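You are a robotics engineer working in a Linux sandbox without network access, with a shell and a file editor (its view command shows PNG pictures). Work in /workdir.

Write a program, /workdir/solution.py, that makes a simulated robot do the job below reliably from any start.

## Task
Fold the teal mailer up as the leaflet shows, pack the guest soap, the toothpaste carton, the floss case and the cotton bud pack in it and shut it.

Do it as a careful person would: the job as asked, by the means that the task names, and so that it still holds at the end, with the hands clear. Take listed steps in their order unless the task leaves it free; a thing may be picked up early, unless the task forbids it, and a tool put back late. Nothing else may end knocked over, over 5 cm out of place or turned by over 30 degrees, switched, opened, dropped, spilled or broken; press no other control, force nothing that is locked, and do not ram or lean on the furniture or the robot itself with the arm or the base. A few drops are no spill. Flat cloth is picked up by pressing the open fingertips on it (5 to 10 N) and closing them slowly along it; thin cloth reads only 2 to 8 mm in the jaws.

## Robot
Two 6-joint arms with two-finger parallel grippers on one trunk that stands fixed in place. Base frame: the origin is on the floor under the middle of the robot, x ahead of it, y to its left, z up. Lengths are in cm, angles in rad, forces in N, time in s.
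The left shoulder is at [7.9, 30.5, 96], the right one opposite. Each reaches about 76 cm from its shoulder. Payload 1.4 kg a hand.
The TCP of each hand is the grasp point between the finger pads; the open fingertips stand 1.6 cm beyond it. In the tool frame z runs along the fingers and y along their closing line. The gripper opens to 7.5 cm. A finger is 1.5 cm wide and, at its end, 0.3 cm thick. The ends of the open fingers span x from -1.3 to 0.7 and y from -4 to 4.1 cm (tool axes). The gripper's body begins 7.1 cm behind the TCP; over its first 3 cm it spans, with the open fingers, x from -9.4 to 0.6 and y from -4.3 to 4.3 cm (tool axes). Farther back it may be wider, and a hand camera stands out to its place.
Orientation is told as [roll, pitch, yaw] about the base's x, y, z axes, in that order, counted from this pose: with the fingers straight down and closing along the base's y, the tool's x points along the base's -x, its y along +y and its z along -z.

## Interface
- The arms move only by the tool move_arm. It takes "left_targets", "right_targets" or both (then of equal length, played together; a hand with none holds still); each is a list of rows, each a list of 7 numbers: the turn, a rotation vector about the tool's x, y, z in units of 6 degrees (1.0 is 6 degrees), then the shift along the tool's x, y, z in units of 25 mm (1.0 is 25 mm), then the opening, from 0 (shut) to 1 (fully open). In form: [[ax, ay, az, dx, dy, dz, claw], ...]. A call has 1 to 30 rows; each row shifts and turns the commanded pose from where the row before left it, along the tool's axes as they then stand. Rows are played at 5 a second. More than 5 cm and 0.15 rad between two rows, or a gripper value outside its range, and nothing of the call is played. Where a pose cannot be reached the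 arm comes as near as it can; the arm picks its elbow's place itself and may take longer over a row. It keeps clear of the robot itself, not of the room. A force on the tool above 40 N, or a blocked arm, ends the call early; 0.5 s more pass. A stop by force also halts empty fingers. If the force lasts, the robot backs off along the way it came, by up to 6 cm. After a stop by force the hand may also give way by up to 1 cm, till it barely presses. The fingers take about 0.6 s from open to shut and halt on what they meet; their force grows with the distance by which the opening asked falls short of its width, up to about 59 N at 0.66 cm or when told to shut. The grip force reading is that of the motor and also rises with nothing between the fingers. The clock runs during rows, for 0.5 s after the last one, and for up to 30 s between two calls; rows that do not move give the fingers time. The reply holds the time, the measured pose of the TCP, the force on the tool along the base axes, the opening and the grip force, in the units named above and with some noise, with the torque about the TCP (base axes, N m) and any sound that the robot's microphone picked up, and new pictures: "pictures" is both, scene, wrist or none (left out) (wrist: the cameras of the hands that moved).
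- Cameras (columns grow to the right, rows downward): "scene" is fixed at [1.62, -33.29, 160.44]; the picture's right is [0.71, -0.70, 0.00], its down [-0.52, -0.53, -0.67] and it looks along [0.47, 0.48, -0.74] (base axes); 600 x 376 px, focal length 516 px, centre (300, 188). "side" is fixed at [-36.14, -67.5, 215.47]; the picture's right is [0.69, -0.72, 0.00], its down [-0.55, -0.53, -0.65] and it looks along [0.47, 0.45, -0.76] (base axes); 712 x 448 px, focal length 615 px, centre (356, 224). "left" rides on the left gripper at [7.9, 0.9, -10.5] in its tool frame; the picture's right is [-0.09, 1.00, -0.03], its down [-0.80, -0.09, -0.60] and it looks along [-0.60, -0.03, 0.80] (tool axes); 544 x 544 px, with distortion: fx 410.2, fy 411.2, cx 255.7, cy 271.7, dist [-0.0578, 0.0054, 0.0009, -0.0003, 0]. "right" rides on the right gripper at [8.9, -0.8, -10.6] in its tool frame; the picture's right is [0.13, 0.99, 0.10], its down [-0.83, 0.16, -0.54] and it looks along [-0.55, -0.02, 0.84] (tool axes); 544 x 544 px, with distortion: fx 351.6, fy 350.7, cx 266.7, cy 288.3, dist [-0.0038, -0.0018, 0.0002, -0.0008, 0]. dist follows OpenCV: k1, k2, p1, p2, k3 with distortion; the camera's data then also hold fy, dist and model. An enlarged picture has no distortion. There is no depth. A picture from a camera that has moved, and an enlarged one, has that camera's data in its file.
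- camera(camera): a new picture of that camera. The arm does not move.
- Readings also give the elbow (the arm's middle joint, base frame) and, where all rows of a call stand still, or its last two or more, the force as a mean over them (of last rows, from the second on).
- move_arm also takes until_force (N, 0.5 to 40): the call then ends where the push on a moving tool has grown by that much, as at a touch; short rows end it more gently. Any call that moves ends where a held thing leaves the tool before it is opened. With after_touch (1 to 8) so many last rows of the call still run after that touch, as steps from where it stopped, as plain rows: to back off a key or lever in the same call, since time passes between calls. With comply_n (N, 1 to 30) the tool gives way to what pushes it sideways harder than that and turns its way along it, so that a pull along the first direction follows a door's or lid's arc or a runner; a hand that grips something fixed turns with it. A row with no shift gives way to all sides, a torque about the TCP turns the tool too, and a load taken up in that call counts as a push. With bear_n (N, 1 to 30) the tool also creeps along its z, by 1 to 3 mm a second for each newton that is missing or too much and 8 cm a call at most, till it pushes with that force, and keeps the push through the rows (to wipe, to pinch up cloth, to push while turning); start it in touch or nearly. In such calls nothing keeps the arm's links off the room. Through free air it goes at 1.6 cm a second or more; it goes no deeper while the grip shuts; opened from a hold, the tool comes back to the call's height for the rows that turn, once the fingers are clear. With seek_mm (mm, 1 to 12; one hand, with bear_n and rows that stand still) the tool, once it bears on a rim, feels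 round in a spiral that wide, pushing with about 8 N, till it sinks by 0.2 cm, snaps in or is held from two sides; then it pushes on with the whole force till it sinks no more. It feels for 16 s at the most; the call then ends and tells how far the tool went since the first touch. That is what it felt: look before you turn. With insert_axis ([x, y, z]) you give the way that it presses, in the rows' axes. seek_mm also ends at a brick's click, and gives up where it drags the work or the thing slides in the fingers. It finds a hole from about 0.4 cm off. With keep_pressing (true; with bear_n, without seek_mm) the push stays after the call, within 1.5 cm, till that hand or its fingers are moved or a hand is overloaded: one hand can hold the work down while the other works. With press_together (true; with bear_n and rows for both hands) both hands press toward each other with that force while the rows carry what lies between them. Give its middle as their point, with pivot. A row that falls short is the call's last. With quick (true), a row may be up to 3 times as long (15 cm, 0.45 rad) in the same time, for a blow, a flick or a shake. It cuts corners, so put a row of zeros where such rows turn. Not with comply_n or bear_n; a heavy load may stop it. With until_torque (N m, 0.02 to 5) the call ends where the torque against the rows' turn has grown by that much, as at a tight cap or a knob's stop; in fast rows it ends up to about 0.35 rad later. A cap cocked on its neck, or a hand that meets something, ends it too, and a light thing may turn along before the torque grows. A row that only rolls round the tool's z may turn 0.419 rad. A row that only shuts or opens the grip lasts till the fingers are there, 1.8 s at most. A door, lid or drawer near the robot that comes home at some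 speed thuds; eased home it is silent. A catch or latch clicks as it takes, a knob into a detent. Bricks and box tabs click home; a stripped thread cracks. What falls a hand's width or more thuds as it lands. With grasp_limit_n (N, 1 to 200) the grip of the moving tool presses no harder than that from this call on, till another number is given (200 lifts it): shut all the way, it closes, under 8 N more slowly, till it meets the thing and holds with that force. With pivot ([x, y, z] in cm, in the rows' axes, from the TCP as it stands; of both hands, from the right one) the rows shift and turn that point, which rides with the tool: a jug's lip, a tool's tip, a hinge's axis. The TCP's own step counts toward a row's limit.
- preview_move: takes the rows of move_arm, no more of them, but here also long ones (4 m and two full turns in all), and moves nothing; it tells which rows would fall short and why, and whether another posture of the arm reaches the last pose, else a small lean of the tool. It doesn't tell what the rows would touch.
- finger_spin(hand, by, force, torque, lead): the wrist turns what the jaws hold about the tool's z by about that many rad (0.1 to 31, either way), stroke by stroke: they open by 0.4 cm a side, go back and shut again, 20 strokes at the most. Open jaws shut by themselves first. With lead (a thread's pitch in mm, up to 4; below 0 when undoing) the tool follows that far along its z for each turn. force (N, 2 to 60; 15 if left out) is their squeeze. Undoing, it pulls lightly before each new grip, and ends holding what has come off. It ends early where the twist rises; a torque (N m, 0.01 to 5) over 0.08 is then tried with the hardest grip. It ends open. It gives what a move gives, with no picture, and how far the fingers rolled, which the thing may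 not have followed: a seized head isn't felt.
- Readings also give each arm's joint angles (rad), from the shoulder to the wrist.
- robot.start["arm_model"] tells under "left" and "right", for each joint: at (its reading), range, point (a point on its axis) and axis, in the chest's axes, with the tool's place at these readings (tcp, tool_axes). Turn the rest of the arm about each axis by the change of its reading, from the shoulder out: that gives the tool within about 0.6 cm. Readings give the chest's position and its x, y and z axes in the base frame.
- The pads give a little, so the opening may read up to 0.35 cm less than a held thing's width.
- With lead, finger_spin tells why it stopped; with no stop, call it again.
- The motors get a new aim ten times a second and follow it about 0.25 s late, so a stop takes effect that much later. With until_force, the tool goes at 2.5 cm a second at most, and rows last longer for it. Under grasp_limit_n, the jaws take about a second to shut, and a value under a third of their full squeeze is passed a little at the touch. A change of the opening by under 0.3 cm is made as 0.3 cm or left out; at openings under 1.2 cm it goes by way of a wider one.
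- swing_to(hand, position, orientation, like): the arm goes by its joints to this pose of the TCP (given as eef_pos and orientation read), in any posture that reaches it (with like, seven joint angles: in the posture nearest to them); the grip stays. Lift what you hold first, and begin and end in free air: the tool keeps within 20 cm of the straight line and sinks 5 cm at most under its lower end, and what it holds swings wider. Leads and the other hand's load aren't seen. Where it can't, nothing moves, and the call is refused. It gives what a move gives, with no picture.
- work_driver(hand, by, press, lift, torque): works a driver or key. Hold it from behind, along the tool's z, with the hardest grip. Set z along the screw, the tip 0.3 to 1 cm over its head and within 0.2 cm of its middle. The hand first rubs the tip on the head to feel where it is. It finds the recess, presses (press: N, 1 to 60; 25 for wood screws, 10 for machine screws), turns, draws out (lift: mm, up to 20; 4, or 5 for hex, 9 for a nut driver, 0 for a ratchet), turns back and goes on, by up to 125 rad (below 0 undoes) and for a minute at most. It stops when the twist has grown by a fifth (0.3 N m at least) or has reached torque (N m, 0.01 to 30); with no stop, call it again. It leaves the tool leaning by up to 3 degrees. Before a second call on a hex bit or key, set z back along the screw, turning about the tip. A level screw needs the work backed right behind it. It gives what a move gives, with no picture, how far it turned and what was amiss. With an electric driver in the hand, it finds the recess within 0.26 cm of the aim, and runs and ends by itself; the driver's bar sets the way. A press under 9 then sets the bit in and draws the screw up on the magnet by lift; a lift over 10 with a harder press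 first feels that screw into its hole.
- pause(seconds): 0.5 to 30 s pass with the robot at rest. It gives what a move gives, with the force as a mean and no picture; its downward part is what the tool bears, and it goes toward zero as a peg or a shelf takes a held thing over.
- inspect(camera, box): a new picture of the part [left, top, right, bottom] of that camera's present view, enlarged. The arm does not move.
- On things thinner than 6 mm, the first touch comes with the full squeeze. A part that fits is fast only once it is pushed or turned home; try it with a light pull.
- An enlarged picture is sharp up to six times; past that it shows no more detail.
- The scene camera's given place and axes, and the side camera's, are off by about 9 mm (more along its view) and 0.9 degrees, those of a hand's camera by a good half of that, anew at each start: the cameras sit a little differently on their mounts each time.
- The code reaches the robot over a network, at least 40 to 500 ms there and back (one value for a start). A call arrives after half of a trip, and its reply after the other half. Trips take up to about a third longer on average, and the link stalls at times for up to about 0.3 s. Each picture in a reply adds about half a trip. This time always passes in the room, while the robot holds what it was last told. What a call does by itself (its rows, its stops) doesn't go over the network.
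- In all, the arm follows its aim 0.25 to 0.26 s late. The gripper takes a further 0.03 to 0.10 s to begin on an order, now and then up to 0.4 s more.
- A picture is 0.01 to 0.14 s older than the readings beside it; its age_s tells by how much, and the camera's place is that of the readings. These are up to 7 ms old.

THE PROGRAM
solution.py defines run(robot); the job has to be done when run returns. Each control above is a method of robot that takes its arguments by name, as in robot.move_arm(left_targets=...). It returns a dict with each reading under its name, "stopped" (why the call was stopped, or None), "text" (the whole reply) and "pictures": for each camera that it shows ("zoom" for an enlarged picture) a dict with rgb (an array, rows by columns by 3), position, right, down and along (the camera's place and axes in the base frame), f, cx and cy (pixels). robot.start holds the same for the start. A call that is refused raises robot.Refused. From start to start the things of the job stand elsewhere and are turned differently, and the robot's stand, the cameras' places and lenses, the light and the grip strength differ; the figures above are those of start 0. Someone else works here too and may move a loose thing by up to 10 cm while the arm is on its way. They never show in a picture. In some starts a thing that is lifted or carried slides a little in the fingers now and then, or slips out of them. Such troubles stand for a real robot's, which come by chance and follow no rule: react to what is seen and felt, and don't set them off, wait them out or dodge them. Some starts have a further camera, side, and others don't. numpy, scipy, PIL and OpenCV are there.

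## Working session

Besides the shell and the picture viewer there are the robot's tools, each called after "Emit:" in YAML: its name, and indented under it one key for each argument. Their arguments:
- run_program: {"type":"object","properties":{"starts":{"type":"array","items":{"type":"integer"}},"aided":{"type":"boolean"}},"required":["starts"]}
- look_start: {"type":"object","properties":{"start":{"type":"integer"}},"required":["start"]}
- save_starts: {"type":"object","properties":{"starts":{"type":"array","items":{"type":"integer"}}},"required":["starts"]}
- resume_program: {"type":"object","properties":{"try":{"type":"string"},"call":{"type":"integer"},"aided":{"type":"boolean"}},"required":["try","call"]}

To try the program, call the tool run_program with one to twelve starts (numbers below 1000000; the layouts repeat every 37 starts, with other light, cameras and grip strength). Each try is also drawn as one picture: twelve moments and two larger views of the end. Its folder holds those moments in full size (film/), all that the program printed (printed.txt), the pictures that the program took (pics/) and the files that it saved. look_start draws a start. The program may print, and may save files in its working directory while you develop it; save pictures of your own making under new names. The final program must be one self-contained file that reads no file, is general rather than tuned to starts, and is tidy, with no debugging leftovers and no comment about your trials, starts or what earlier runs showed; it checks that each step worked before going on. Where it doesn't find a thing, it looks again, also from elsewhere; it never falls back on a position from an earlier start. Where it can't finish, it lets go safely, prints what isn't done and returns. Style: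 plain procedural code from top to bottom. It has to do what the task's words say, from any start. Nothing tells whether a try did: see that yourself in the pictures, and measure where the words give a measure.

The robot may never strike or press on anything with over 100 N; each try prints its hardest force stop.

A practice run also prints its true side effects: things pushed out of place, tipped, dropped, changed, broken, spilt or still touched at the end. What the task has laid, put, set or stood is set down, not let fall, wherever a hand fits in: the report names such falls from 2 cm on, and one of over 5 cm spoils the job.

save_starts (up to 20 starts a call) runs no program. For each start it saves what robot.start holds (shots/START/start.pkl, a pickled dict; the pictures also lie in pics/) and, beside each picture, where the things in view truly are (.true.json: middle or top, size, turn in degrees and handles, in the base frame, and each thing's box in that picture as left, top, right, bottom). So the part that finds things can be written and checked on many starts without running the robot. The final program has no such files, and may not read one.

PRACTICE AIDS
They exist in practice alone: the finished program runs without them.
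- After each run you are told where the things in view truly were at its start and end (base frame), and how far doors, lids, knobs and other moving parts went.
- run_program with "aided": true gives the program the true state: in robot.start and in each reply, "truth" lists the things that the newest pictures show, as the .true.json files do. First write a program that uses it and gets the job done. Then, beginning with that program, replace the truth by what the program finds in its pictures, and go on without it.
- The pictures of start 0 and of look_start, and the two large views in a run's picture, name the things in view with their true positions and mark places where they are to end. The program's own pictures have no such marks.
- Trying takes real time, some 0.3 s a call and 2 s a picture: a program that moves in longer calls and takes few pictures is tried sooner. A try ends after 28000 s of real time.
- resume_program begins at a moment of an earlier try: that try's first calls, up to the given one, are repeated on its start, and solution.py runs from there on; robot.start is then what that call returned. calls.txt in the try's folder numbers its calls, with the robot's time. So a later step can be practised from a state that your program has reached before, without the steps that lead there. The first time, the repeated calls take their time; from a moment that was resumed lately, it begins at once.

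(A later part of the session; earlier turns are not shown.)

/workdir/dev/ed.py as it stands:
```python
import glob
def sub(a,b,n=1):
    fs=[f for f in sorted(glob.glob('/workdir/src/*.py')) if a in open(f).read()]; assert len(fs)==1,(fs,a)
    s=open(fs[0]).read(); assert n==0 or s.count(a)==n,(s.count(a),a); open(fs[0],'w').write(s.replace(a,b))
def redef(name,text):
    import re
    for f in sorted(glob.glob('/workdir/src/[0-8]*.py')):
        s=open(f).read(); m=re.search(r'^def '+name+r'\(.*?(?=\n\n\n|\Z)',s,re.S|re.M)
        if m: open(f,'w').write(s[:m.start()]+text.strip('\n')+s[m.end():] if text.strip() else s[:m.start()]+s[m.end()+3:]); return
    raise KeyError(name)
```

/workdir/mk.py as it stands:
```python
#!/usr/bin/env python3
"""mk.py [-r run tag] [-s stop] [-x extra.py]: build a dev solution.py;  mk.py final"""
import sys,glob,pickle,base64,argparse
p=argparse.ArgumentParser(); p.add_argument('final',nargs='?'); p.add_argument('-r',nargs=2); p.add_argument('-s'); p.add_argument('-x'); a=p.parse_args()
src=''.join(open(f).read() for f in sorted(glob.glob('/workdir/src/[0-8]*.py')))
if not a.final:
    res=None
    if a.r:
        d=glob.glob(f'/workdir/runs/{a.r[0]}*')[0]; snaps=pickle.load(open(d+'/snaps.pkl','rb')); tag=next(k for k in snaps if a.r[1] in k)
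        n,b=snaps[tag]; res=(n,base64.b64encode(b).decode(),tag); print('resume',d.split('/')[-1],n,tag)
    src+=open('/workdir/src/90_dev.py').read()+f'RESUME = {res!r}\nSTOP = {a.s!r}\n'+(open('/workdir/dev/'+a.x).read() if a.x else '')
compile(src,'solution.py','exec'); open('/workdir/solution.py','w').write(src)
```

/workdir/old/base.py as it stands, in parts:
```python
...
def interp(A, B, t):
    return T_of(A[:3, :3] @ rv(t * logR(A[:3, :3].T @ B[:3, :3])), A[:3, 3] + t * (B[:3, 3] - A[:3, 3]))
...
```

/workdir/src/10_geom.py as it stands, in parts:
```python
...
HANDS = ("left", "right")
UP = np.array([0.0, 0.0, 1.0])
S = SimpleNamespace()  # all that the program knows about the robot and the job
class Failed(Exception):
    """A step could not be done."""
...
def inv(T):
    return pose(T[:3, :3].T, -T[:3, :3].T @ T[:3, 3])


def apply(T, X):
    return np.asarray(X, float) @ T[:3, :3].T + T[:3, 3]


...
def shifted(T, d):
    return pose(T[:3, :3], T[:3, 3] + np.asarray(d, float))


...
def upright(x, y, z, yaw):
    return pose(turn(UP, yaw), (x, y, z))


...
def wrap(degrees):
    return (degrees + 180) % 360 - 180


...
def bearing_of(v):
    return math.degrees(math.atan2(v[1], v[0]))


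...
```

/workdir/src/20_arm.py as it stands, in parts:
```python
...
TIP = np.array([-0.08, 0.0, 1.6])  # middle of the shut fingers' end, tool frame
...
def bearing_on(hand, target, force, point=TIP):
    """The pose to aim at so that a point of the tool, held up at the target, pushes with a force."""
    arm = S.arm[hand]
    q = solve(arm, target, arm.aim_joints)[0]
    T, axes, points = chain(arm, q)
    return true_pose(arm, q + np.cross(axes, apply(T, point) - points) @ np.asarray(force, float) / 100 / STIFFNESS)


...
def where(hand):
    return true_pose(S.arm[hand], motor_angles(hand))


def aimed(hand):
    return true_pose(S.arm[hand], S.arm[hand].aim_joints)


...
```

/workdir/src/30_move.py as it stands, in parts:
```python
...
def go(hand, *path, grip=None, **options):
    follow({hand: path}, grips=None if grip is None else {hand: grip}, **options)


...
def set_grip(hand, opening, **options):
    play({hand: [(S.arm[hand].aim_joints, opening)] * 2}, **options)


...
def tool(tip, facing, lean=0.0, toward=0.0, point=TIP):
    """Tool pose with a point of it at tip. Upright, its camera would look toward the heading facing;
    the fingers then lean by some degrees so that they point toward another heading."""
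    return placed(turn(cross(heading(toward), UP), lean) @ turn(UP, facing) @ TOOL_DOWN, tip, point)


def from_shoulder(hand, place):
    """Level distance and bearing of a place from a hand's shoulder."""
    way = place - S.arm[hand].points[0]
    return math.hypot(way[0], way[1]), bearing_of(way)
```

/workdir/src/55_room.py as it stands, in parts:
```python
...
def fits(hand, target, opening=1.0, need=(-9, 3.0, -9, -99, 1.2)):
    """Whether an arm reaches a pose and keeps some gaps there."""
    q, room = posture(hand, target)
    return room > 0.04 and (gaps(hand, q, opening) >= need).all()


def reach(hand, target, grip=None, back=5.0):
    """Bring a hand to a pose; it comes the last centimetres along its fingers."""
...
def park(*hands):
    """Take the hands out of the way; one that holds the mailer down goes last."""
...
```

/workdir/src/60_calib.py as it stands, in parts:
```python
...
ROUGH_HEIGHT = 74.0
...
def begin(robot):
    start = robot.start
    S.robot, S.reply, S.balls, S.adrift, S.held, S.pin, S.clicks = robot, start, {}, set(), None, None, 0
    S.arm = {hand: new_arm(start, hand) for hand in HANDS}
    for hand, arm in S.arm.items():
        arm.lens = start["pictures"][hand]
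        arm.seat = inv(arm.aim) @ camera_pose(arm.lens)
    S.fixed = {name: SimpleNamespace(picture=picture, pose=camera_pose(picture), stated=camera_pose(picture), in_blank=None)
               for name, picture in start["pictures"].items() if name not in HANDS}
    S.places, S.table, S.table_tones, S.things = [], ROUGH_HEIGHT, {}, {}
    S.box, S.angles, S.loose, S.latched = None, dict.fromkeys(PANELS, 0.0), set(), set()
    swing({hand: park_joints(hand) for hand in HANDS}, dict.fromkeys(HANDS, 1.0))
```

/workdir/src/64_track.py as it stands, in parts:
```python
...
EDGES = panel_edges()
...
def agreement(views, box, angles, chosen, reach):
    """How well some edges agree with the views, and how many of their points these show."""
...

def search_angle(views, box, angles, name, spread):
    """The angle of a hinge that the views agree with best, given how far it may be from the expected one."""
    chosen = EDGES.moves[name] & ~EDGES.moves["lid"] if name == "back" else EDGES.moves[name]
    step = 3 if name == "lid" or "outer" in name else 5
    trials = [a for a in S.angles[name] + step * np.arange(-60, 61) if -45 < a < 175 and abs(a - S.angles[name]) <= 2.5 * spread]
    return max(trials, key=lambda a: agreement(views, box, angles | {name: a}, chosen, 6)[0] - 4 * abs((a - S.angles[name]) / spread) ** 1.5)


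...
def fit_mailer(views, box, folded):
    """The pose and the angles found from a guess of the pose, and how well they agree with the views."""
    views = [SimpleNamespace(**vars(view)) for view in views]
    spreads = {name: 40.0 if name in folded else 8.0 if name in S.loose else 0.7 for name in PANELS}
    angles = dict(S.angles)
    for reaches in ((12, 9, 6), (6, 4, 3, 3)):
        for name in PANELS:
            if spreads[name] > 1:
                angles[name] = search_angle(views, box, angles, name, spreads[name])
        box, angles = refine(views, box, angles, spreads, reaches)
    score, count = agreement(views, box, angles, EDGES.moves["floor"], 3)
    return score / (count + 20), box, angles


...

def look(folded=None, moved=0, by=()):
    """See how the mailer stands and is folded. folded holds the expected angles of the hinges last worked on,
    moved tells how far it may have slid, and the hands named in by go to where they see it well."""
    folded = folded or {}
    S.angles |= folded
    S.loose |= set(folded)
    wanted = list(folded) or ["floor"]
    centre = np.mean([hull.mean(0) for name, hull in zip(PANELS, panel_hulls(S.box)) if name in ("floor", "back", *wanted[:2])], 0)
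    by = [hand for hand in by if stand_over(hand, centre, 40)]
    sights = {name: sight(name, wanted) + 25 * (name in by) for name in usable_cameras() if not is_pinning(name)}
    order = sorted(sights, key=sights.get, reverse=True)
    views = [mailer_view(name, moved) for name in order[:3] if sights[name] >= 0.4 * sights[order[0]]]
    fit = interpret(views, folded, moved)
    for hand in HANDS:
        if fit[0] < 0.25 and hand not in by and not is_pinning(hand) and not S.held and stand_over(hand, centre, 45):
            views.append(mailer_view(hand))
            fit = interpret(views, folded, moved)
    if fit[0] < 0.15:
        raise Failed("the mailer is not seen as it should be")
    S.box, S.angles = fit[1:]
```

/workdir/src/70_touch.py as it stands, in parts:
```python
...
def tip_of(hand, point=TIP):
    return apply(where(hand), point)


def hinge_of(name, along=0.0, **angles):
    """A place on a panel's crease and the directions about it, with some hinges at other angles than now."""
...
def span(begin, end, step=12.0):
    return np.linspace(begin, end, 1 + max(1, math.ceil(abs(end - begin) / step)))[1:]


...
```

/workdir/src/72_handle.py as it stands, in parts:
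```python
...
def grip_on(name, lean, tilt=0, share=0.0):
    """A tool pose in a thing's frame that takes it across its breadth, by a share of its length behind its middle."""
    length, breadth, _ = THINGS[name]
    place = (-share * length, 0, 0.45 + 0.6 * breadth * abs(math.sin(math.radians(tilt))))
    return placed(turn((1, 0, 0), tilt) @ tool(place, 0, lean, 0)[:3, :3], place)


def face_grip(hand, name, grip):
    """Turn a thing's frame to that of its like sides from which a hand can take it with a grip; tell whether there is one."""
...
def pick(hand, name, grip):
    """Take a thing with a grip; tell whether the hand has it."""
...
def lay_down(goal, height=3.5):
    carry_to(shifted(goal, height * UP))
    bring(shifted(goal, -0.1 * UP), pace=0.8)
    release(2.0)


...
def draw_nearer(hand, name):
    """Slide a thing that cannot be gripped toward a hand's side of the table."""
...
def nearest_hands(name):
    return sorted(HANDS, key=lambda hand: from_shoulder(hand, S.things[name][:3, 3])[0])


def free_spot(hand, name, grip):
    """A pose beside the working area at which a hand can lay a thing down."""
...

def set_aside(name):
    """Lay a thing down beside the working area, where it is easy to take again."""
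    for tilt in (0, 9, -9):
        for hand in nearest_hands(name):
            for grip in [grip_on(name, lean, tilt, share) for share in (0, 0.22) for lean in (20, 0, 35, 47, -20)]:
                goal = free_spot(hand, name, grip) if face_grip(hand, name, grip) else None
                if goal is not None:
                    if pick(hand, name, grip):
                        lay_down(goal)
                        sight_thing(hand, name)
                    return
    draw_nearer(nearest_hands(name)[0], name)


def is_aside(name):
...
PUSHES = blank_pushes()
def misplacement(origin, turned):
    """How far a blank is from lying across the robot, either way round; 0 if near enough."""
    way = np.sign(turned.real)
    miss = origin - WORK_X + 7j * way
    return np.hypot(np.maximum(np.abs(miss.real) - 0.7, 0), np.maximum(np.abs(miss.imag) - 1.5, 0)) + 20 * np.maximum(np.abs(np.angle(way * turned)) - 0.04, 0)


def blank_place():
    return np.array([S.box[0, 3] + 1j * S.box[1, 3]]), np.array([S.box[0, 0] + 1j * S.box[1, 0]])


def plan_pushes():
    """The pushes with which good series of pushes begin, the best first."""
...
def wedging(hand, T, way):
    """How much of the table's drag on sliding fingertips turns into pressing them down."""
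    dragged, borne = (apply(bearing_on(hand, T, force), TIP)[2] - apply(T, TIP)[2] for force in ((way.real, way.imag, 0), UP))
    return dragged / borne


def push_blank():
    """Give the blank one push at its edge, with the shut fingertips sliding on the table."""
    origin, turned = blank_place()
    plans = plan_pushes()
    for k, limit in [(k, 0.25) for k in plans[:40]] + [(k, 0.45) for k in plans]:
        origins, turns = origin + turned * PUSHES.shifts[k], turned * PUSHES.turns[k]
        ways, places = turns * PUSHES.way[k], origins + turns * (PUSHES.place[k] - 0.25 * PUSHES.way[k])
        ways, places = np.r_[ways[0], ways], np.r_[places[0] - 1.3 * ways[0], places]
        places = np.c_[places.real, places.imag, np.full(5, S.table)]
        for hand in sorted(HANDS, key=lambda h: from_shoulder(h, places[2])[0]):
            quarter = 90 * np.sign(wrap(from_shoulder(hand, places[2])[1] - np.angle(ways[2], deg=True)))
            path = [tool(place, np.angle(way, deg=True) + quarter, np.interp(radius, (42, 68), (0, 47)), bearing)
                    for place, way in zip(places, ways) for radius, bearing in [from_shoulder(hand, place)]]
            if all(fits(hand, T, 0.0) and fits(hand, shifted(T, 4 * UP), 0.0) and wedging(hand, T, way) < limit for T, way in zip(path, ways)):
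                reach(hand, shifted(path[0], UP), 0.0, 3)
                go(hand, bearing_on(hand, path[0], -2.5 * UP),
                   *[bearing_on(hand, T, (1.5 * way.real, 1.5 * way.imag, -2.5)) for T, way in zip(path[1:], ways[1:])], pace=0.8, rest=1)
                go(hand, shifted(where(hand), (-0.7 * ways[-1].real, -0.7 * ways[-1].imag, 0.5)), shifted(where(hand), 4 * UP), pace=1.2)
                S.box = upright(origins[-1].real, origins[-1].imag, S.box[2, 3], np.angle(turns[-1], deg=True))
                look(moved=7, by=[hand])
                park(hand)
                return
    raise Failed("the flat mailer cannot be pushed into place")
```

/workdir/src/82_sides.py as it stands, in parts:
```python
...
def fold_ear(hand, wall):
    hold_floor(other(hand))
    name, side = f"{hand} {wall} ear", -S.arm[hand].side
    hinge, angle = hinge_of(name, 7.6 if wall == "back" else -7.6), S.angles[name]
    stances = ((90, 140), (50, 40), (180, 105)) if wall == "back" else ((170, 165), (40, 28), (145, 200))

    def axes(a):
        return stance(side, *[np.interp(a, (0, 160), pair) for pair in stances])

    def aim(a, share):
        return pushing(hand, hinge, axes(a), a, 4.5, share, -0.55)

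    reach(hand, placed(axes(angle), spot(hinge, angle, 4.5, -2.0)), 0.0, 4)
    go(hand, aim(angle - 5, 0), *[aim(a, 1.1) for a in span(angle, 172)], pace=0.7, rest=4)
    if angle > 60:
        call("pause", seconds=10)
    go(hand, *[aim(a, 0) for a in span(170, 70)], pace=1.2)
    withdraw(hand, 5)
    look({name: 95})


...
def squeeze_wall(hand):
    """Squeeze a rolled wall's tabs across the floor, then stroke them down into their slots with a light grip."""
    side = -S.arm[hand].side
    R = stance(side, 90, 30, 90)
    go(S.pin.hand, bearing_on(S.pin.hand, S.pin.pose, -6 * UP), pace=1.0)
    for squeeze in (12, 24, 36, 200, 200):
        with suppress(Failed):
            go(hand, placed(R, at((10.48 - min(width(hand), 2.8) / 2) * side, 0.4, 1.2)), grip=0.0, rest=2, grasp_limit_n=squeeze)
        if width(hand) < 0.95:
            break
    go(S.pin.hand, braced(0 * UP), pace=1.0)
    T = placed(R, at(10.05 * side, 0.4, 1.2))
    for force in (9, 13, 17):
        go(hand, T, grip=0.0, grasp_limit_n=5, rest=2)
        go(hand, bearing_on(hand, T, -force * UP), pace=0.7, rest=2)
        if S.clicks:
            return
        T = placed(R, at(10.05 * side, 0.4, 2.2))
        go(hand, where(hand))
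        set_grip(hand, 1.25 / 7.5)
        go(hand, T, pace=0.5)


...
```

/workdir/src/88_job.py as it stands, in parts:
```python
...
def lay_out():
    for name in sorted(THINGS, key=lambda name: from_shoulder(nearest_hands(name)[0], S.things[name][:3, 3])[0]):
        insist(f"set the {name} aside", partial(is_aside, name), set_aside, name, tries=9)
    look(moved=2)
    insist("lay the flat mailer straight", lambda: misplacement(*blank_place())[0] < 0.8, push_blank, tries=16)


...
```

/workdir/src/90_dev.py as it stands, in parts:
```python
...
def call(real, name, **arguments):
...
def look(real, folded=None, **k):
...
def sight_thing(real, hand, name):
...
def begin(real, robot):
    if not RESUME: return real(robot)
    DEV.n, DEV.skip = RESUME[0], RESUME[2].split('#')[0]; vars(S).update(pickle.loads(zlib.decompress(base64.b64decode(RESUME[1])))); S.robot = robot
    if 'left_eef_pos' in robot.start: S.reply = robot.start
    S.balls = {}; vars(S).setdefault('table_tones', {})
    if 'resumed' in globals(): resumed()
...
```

```bash
cd /workdir && python3 - <<'E'
exec(open('dev/ed.py').read())
sub('''    for force in (9, 13, 17):
        go(hand, T, grip=0.0, grasp_limit_n=5, rest=2)
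''','''    go(hand, T, grasp_limit_n=5, rest=2)
    for force in (9, 15, 19):
''')
sub('''        set_grip(hand, 1.25 / 7.5)
        go(hand, T, pace=0.5)
''','''        set_grip(hand, 1.25 / 7.5, grasp_limit_n=200)
        go(hand, T, pace=0.5)
        set_grip(hand, 0.85 / 7.5)
''')
# ears
sub('''    hinge, angle = hinge_of(name, 7.6 if wall == "back" else -7.6), S.angles[name]
''','''    hinge, angle = hinge_of(name, 7.6 if wall == "back" else -7.6), min(S.angles[name], -10 if wall == "back" else -40)
''')
sub('''    if angle > 60:
        call("pause", seconds=10)
    go(hand, *[aim(a, 0) for a in span(170, 70)], pace=1.2)''','''    if S.angles[name] > 60:
        call("pause", seconds=10)
    go(hand, *[aim(a, 0) for a in span(170, 70)], pace=1.2)''')
redef('search_angle','''def search_angle(views, box, angles, name, spread, before):
    """The angle of a hinge that the views agree with best, given how far it may be from the expected one or from the one before."""
    def doubt(a):
        return min(4 * abs((a - S.angles[name]) / spread) ** 1.5, 6 + 4 * abs((a - before) / spread) ** 1.5)

    chosen = EDGES.moves[name] & ~EDGES.moves["lid"] if name == "back" else EDGES.moves[name]
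    step = 3 if name == "lid" or "outer" in name else 5
    trials = [a for a in S.angles[name] + step * np.arange(-60, 61) if -50 < a < 175 and doubt(a) < 16]
    return max(trials, key=lambda a: agreement(views, box, angles | {name: a}, chosen, 6)[0] - doubt(a))
''')
sub('search_angle(views, box, angles, name, spreads[name])','search_angle(views, box, angles, name, spreads[name], folded.get(name, S.angles[name]))')
sub('''def look(folded=None, moved=0, by=()):
    """See how the mailer stands and is folded. folded holds the expected angles of the hinges last worked on,
    moved tells how far it may have slid, and the hands named in by go to where they see it well."""
    folded = folded or {}
    S.angles |= folded
''','''def look(expected=None, moved=0, by=()):
    """See how the mailer stands and is folded. expected holds the angles that the hinges last worked on should have,
    moved tells how far it may have slid, and the hands named in by go to where they see it well."""
    folded = {name: S.angles[name] for name in expected or {}}
    S.angles |= expected or {}
''')
# pushes
redef('push_blank','''def push_along(hand, path, ways):
    """Slide the shut fingertips on the table through some poses, pushing along some ways."""
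    down = min(2.5, 1.5 / (apply(bearing_on(hand, path[0], UP), TIP)[2] - S.table)) * UP
    reach(hand, shifted(path[0], 2.5 * UP), 0.0, 2)
    go(hand, bearing_on(hand, path[0], -down), pace=0.8, rest=1)
    path = [shifted(T, np.clip(tip_of(hand)[2] - S.table, -1, 2) * share * UP) for T, share in zip(path, (1, 1, 0.9, 0.8, 0.7))]
    go(hand, *[bearing_on(hand, T, 1.5 * way - down) for T, way in zip(path[1:], ways[1:])], pace=0.8, rest=1)
    for _ in range(3):
        short = (apply(path[-1], TIP) - tip_of(hand)) @ ways[-1]
        if short > 0.6:
            with suppress(Failed):
                go(hand, shifted(aimed(hand), min(short, 2) * ways[-1]), pace=0.6, rest=1)
    go(hand, shifted(where(hand), 0.5 * UP - 0.7 * ways[-1]), shifted(where(hand), 4 * UP), pace=1.2)


def push_blank():
    """Give the blank one push at its edge, if possible not where a push was in vain."""
    origin, turned = blank_place()
    plans = plan_pushes()
    fresh = [k for k in plans if all(worked or abs(PUSHES.place[k] - PUSHES.place[j]) > 6 for j, worked in S.pushes[-4:])]
    for k, wedge, far in [(k, 0.25, 60) for k in fresh[:40]] + [(k, 0.25, 99) for k in fresh[:40]] + [(k, 0.45, 99) for k in fresh + plans]:
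        origins, turns = origin + turned * PUSHES.shifts[k], turned * PUSHES.turns[k]
        ways, places = turns * PUSHES.way[k], origins + turns * (PUSHES.place[k] - 0.25 * PUSHES.way[k])
        ways, places = (np.c_[z.real, z.imag, np.full(5, height)]
                        for z, height in ((np.r_[ways[0], ways], 0), (np.r_[places[0] - 1.3 * ways[0], places], S.table)))
        for hand in sorted(HANDS, key=lambda h: from_shoulder(h, places[2])[0]):
            quarter = 90 * np.sign(wrap(from_shoulder(hand, places[2])[1] - bearing_of(ways[2])))
            path = [tool(place, bearing_of(way) + quarter, np.interp(radius, (42, 68), (0, 47)), bearing)
                    for place, way in zip(places, ways) for radius, bearing in [from_shoulder(hand, place)] if radius < far]
            if len(path) == 5 and all(fits(hand, T, 0.0) and fits(hand, shifted(T, 4 * UP), 0.0) and wedging(hand, T, way) < wedge
                                      for T, way in zip(path, ways)):
                S.pushes.append((k, False))
                push_along(hand, path, ways)
                before, S.box = S.box, upright(origins[-1].real, origins[-1].imag, S.box[2, 3], np.angle(turns[-1], deg=True))
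                look(moved=7, by=[hand])
                S.pushes[-1] = k, np.linalg.norm(apply(S.box @ inv(before), places[1]) - places[1]) > 0.4 * np.linalg.norm(places[4] - places[1])
                park(hand)
                return
    raise Failed("the flat mailer cannot be pushed into place")


def lies_straight():
    return misplacement(*blank_place())[0] < 0.8 + 0.25 * max(0, len(S.pushes) - 4)
''')
sub('for force in ((way.real, way.imag, 0), UP))','for force in (way, UP))')
sub('lambda: misplacement(*blank_place())[0] < 0.8, push_blank','lies_straight, push_blank')
sub('S.places, S.table, S.table_tones, S.things = [], ROUGH_HEIGHT, {}, {}','S.places, S.table, S.table_tones, S.things, S.pushes, S.tried = [], ROUGH_HEIGHT, {}, {}, [], []')
redef('set_aside','''def set_aside(name):
    """Lay a thing down beside the working area, where it is easy to take again; a way that failed twice is tried last."""
    ways = [(name, hand, lean, tilt, share) for tilt in (0, 9, -9) for hand in nearest_hands(name) for share in (0, 0.22) for lean in (20, 0, 35, 47, -20)]
    for way in sorted(ways, key=lambda way: S.tried.count(way) // 2):
        hand, grip = way[1], grip_on(name, *way[2:])
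        goal = free_spot(hand, name, grip) if face_grip(hand, name, grip) else None
        if goal is not None:
            S.tried.append(way)
            if pick(hand, name, grip):
                lay_down(goal)
                sight_thing(hand, name)
            return
    draw_nearer(nearest_hands(name)[0], name)
''')
sub("vars(S).setdefault('table_tones', {})","[vars(S).setdefault(k, []) for k in ('pushes', 'tried')]")
E
grep -n "folded" src/90_dev.py dev/sim.py dev/tv.py | cut -c1-220; cat dev/sim.py | cut -c1-220
```

```text
src/90_dev.py:41:def look(real, folded=None, **k):
src/90_dev.py:43:    real(folded, **k)
src/90_dev.py:50:    note(text, brief({p: f'{v:.0f}/{a[p]:.0f}' if p in a else f'{v:.0f}' for p, v in S.angles.items() if p in (folded or ()) or p in a and abs(a[p] - v) > 3.5 or p in S.loose and 0.01 < abs(v) < 13 and '
src/90_dev.py:51:    DEV.log[-1]['look'] = dict(first=n + 1, folded=folded, options=k, box=S.box, angles=dict(S.angles), truth=DEV.truth)
dev/sim.py:18:def look(folded=None,moved=0,by=()):
dev/sim.py:19:    S.angles|=folded or {}
dev/tv.py:23:    DEV.truth=k['truth']; return views,interpret(views,k['folded'] or {},k['options'].get('moved',0)),true_angles()
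"""ideal-robot run of the whole job on saved starts"""
exec(open('/workdir/dev/lay.py').read().split("if __name__")[0])
import time
def call(name,**a):
    DEV.n+=1
    for h,arm in S.arm.items():
        T=chain(arm,arm.aim_joints)[0]; q=np.zeros(7); q[JOINTS]=arm.aim_joints; w=max(0.9,7.5*arm.grip)
        if S.held and S.held.hand==h: w=THINGS[S.held.name][1]
        for n,X in S.things.items():
            if np.linalg.norm(X[:3,3]-apply(aimed(h),TIP))<3 and arm.grip==0: w=THINGS[n][1]
        S.reply.update({h+'_eef_pos':T[:3,3],h+'_orientation':Rotation.from_matrix(T[:3,:3]@TOOL_DOWN).as_euler('xyz'),h+'_joint angles':q,h+'_gripper_width':w})
    S.reply['stopped']=None; S.balls={}; S.clicks=2
    for h in S.arm:
        if h+'_targets' in a and S.box is not None:
            g=gaps(h,S.arm[h].aim_joints,S.arm[h].grip); b=arm_balls(h,S.arm[h].aim_joints,S.arm[h].grip)
            if g[1]<1.0 or g[4]<-0.3: note('TIGHT',h,g,[f.name for f in traceback.extract_stack()[-6:-3]])
    return S.reply
def look(folded=None,moved=0,by=()):
    S.angles|=folded or {}
    for h in by:
        if not stand_over(h,apply(S.box,(0,4,3)),38): note('NO VANTAGE',h)
def sight_thing(h,n): return True
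_dr=drag
def drag(h,n,s,hooked=False):
    r=_dr(h,n,s,hooked); note("drag",n,s,hooked,r); return r
def survey(c): pass
def peek(*a): pass
def show(*a): pass
def press_on(*a): pass
def prise(h,hi,l,p,top,c=1): return top+2
def look_around():
    m=TT['teal mailer']; S.box=upright(*m['centre'],m['yaw']); S.table=m['centre'][2]-HALF
    S.things={n:upright(*TT[n]['centre'][:2],S.table,TT[n]['yaw']+90*(TT[n]['size'][1]>TT[n]['size'][0])) for n in THINGS}
    keep=dict(S.reply); S.reply.update(ST0); map_table([make_view(c,f.picture,f.pose) for c,f in S.fixed.items()]+[make_view(h,S.arm[h].lens,camera_pose(S.arm[h].lens)) for h in HANDS]); S.reply=keep
    S.top|=(np.abs(MAP_X-46)<10)&(MAP_Y>-49)&(MAP_Y<58)
for s in map(int,sys.argv[1:]):
    st=pickle.load(open(f'/workdir/shots/{s}/start.pkl','rb')); ST0=dict(st); TT=things(s); DEV.lines=[]; DEV.n=0; DEV.retries=[]; t=time.time()
    if not all(n in TT for n in THINGS): print(s,'not all seen'); continue
    os.chdir('/tmp'); print('--- start',s,TT['teal mailer']['centre'],TT['teal mailer']['yaw']); run(SimpleNamespace(start=st,Refused=KeyboardInterrupt))
    print('   pushes',sum('straight' in l for l in DEV.lines),f'{time.time()-t:.0f}s'); print('\n'.join([l for l in DEV.lines if not l.startswith(('==','   prise'))][:6]))
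```

```bash
cd /workdir && ./mk.py && nproc && seq 0 19 | xargs -P 4 -n 5 python3 dev/sim.py 2>&1 | grep -v "^$" | grep -v "^The mailer is\|^calls" | cut -c1-200 | paste -sd' ' | sed 's/--- /\n/g'
```

```text
2

start 0 [40.7, 19.9, 73.9] -97.0 Not finished: could not lay the flat mailer straight: it does not come right. The steps after that are not done either.    pushes 16 21s 
start 1 [41.0, 2.6, 73.8] 106.0    pushes 6 27s TIGHT right [-1.66 27.54 -1.81 24.14 -0.71] ['unpin', 'withdraw', 'go'] TIGHT right [-1.66 27.54 -1.81 24.14 -0.71] ['unpin', 'withdraw', 'go'] TIGHT right [-1.66 27.54 -1.81 24.14 -0.71] ['unpin', 'withdraw', 'go'] 
start 2 [44.3, 0.1, 73.8] -86.0 Not finished: could not lay the flat mailer straight: it does not come right. The steps after that are not done either.    pushes 16 22s 
start 3 [39.7, -1.1, 73.2] -119.0    pushes 5 28s 
start 4 [42.2, 13.3, 75.0] -91.0    pushes 4 30s 
start 5 [47.9, 13.7, 73.8] -173.0    pushes 2 23s 
start 6 [44.5, 4.7, 73.3] -155.0    pushes 3 26s 
start 7 [53.6, 22.6, 74.5] 102.0    pushes 3 25s 
start 8 [49.4, 14.0, 74.4] 142.0    pushes 3 25s 
start 9 [53.1, 9.4, 73.9] 48.0    pushes 3 29s 
start 10 [46.2, 5.8, 75.0] -115.0    pushes 7 31s drag guest soap [-7.83 -1.66  0.  ] True True 
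start 11 [40.8, 15.2, 74.6] -96.0 Not finished: could not lay the flat mailer straight: it does not come right. The steps after that are not done either.    pushes 16 20s 
start 12 [43.4, -0.2, 73.6] -156.0    pushes 2 24s 
start 13 [38.6, -5.8, 73.5] -102.0    pushes 4 26s 
start 14 [45.2, -3.1, 74.3] -47.0    pushes 5 28s 
start 15 [43.2, 2.8, 73.5] -106.0    pushes 5 25s 
start 16 [40.8, 7.9, 73.8] -107.0    pushes 9 33s 
start 17 [40.9, 0.4, 75.1] -95.0    pushes 8 33s 
start 18 [43.5, 0.5, 74.0] 145.0    pushes 6 30s 
start 19 [38.4, 15.6, 73.4] -96.0    pushes 11 21s
```

```bash
cd /workdir && python3 - <<'E'
exec(open('dev/ed.py').read())
sub('for k, wedge, far in [(k, 0.25, 60) for k in fresh[:40]] + [(k, 0.25, 99) for k in fresh[:40]] + [(k, 0.45, 99) for k in fresh + plans]:',
    'for k, wedge in [(k, 0.25) for k in fresh[:40]] + [(k, 0.45) for k in fresh + plans]:')
sub(''' for radius, bearing in [from_shoulder(hand, place)] if radius < far]
            if len(path) == 5 and all(fits(hand, T, 0.0) and fits(hand, shifted(T, 4 * UP), 0.0) and wedging(hand, T, way) < wedge
                                      for T, way in zip(path, ways)):''',''' for radius, bearing in [from_shoulder(hand, place)]]
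            if all(fits(hand, T, 0.0) and fits(hand, shifted(T, 4 * UP), 0.0) and wedging(hand, T, way) < wedge for T, way in zip(path, ways)):''')
E
./mk.py; sed 's/^for s in map/def fold_up(): raise Stop\nfor s in map/' dev/sim.py > dev/simp.py; seq 0 19 | xargs -P 2 -n 10 python3 dev/simp.py 2>&1 | grep -v "^$" | grep -v "^The mailer is\|^calls" | cut -c1-100 | paste -sd' ' | sed 's/--- /\n/g'
```

```text
start 0 [40.7, 19.9, 73.9] -97.0    pushes 3 3s 
start 1 [41.0, 2.6, 73.8] 106.0    pushes 3 2s 
start 2 [44.3, 0.1, 73.8] -86.0    pushes 3 3s 
start 3 [39.7, -1.1, 73.2] -119.0    pushes 3 3s 
start 4 [42.2, 13.3, 75.0] -91.0    pushes 3 3s 
start 5 [47.9, 13.7, 73.8] -173.0    pushes 2 2s 
start 6 [44.5, 4.7, 73.3] -155.0    pushes 2 2s 
start 7 [53.6, 22.6, 74.5] 102.0    pushes 3 2s 
start 8 [49.4, 14.0, 74.4] 142.0    pushes 2 2s 
start 9 [53.1, 9.4, 73.9] 48.0    pushes 3 3s 
start 10 [46.2, 5.8, 75.0] -115.0    pushes 2 3s drag guest soap [-7.83 -1.66  0.  ] True True 
start 11 [40.8, 15.2, 74.6] -96.0    pushes 4 4s 
start 12 [43.4, -0.2, 73.6] -156.0    pushes 2 2s 
start 13 [38.6, -5.8, 73.5] -102.0    pushes 3 2s 
start 14 [45.2, -3.1, 74.3] -47.0    pushes 2 2s 
start 15 [43.2, 2.8, 73.5] -106.0    pushes 4 3s 
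start 16 [40.8, 7.9, 73.8] -107.0    pushes 3 3s 
start 17 [40.9, 0.4, 75.1] -95.0    pushes 4 5s 
start 18 [43.5, 0.5, 74.0] 145.0    pushes 2 2s 
start 19 [38.4, 15.6, 73.4] -96.0    pushes 3 2s
```

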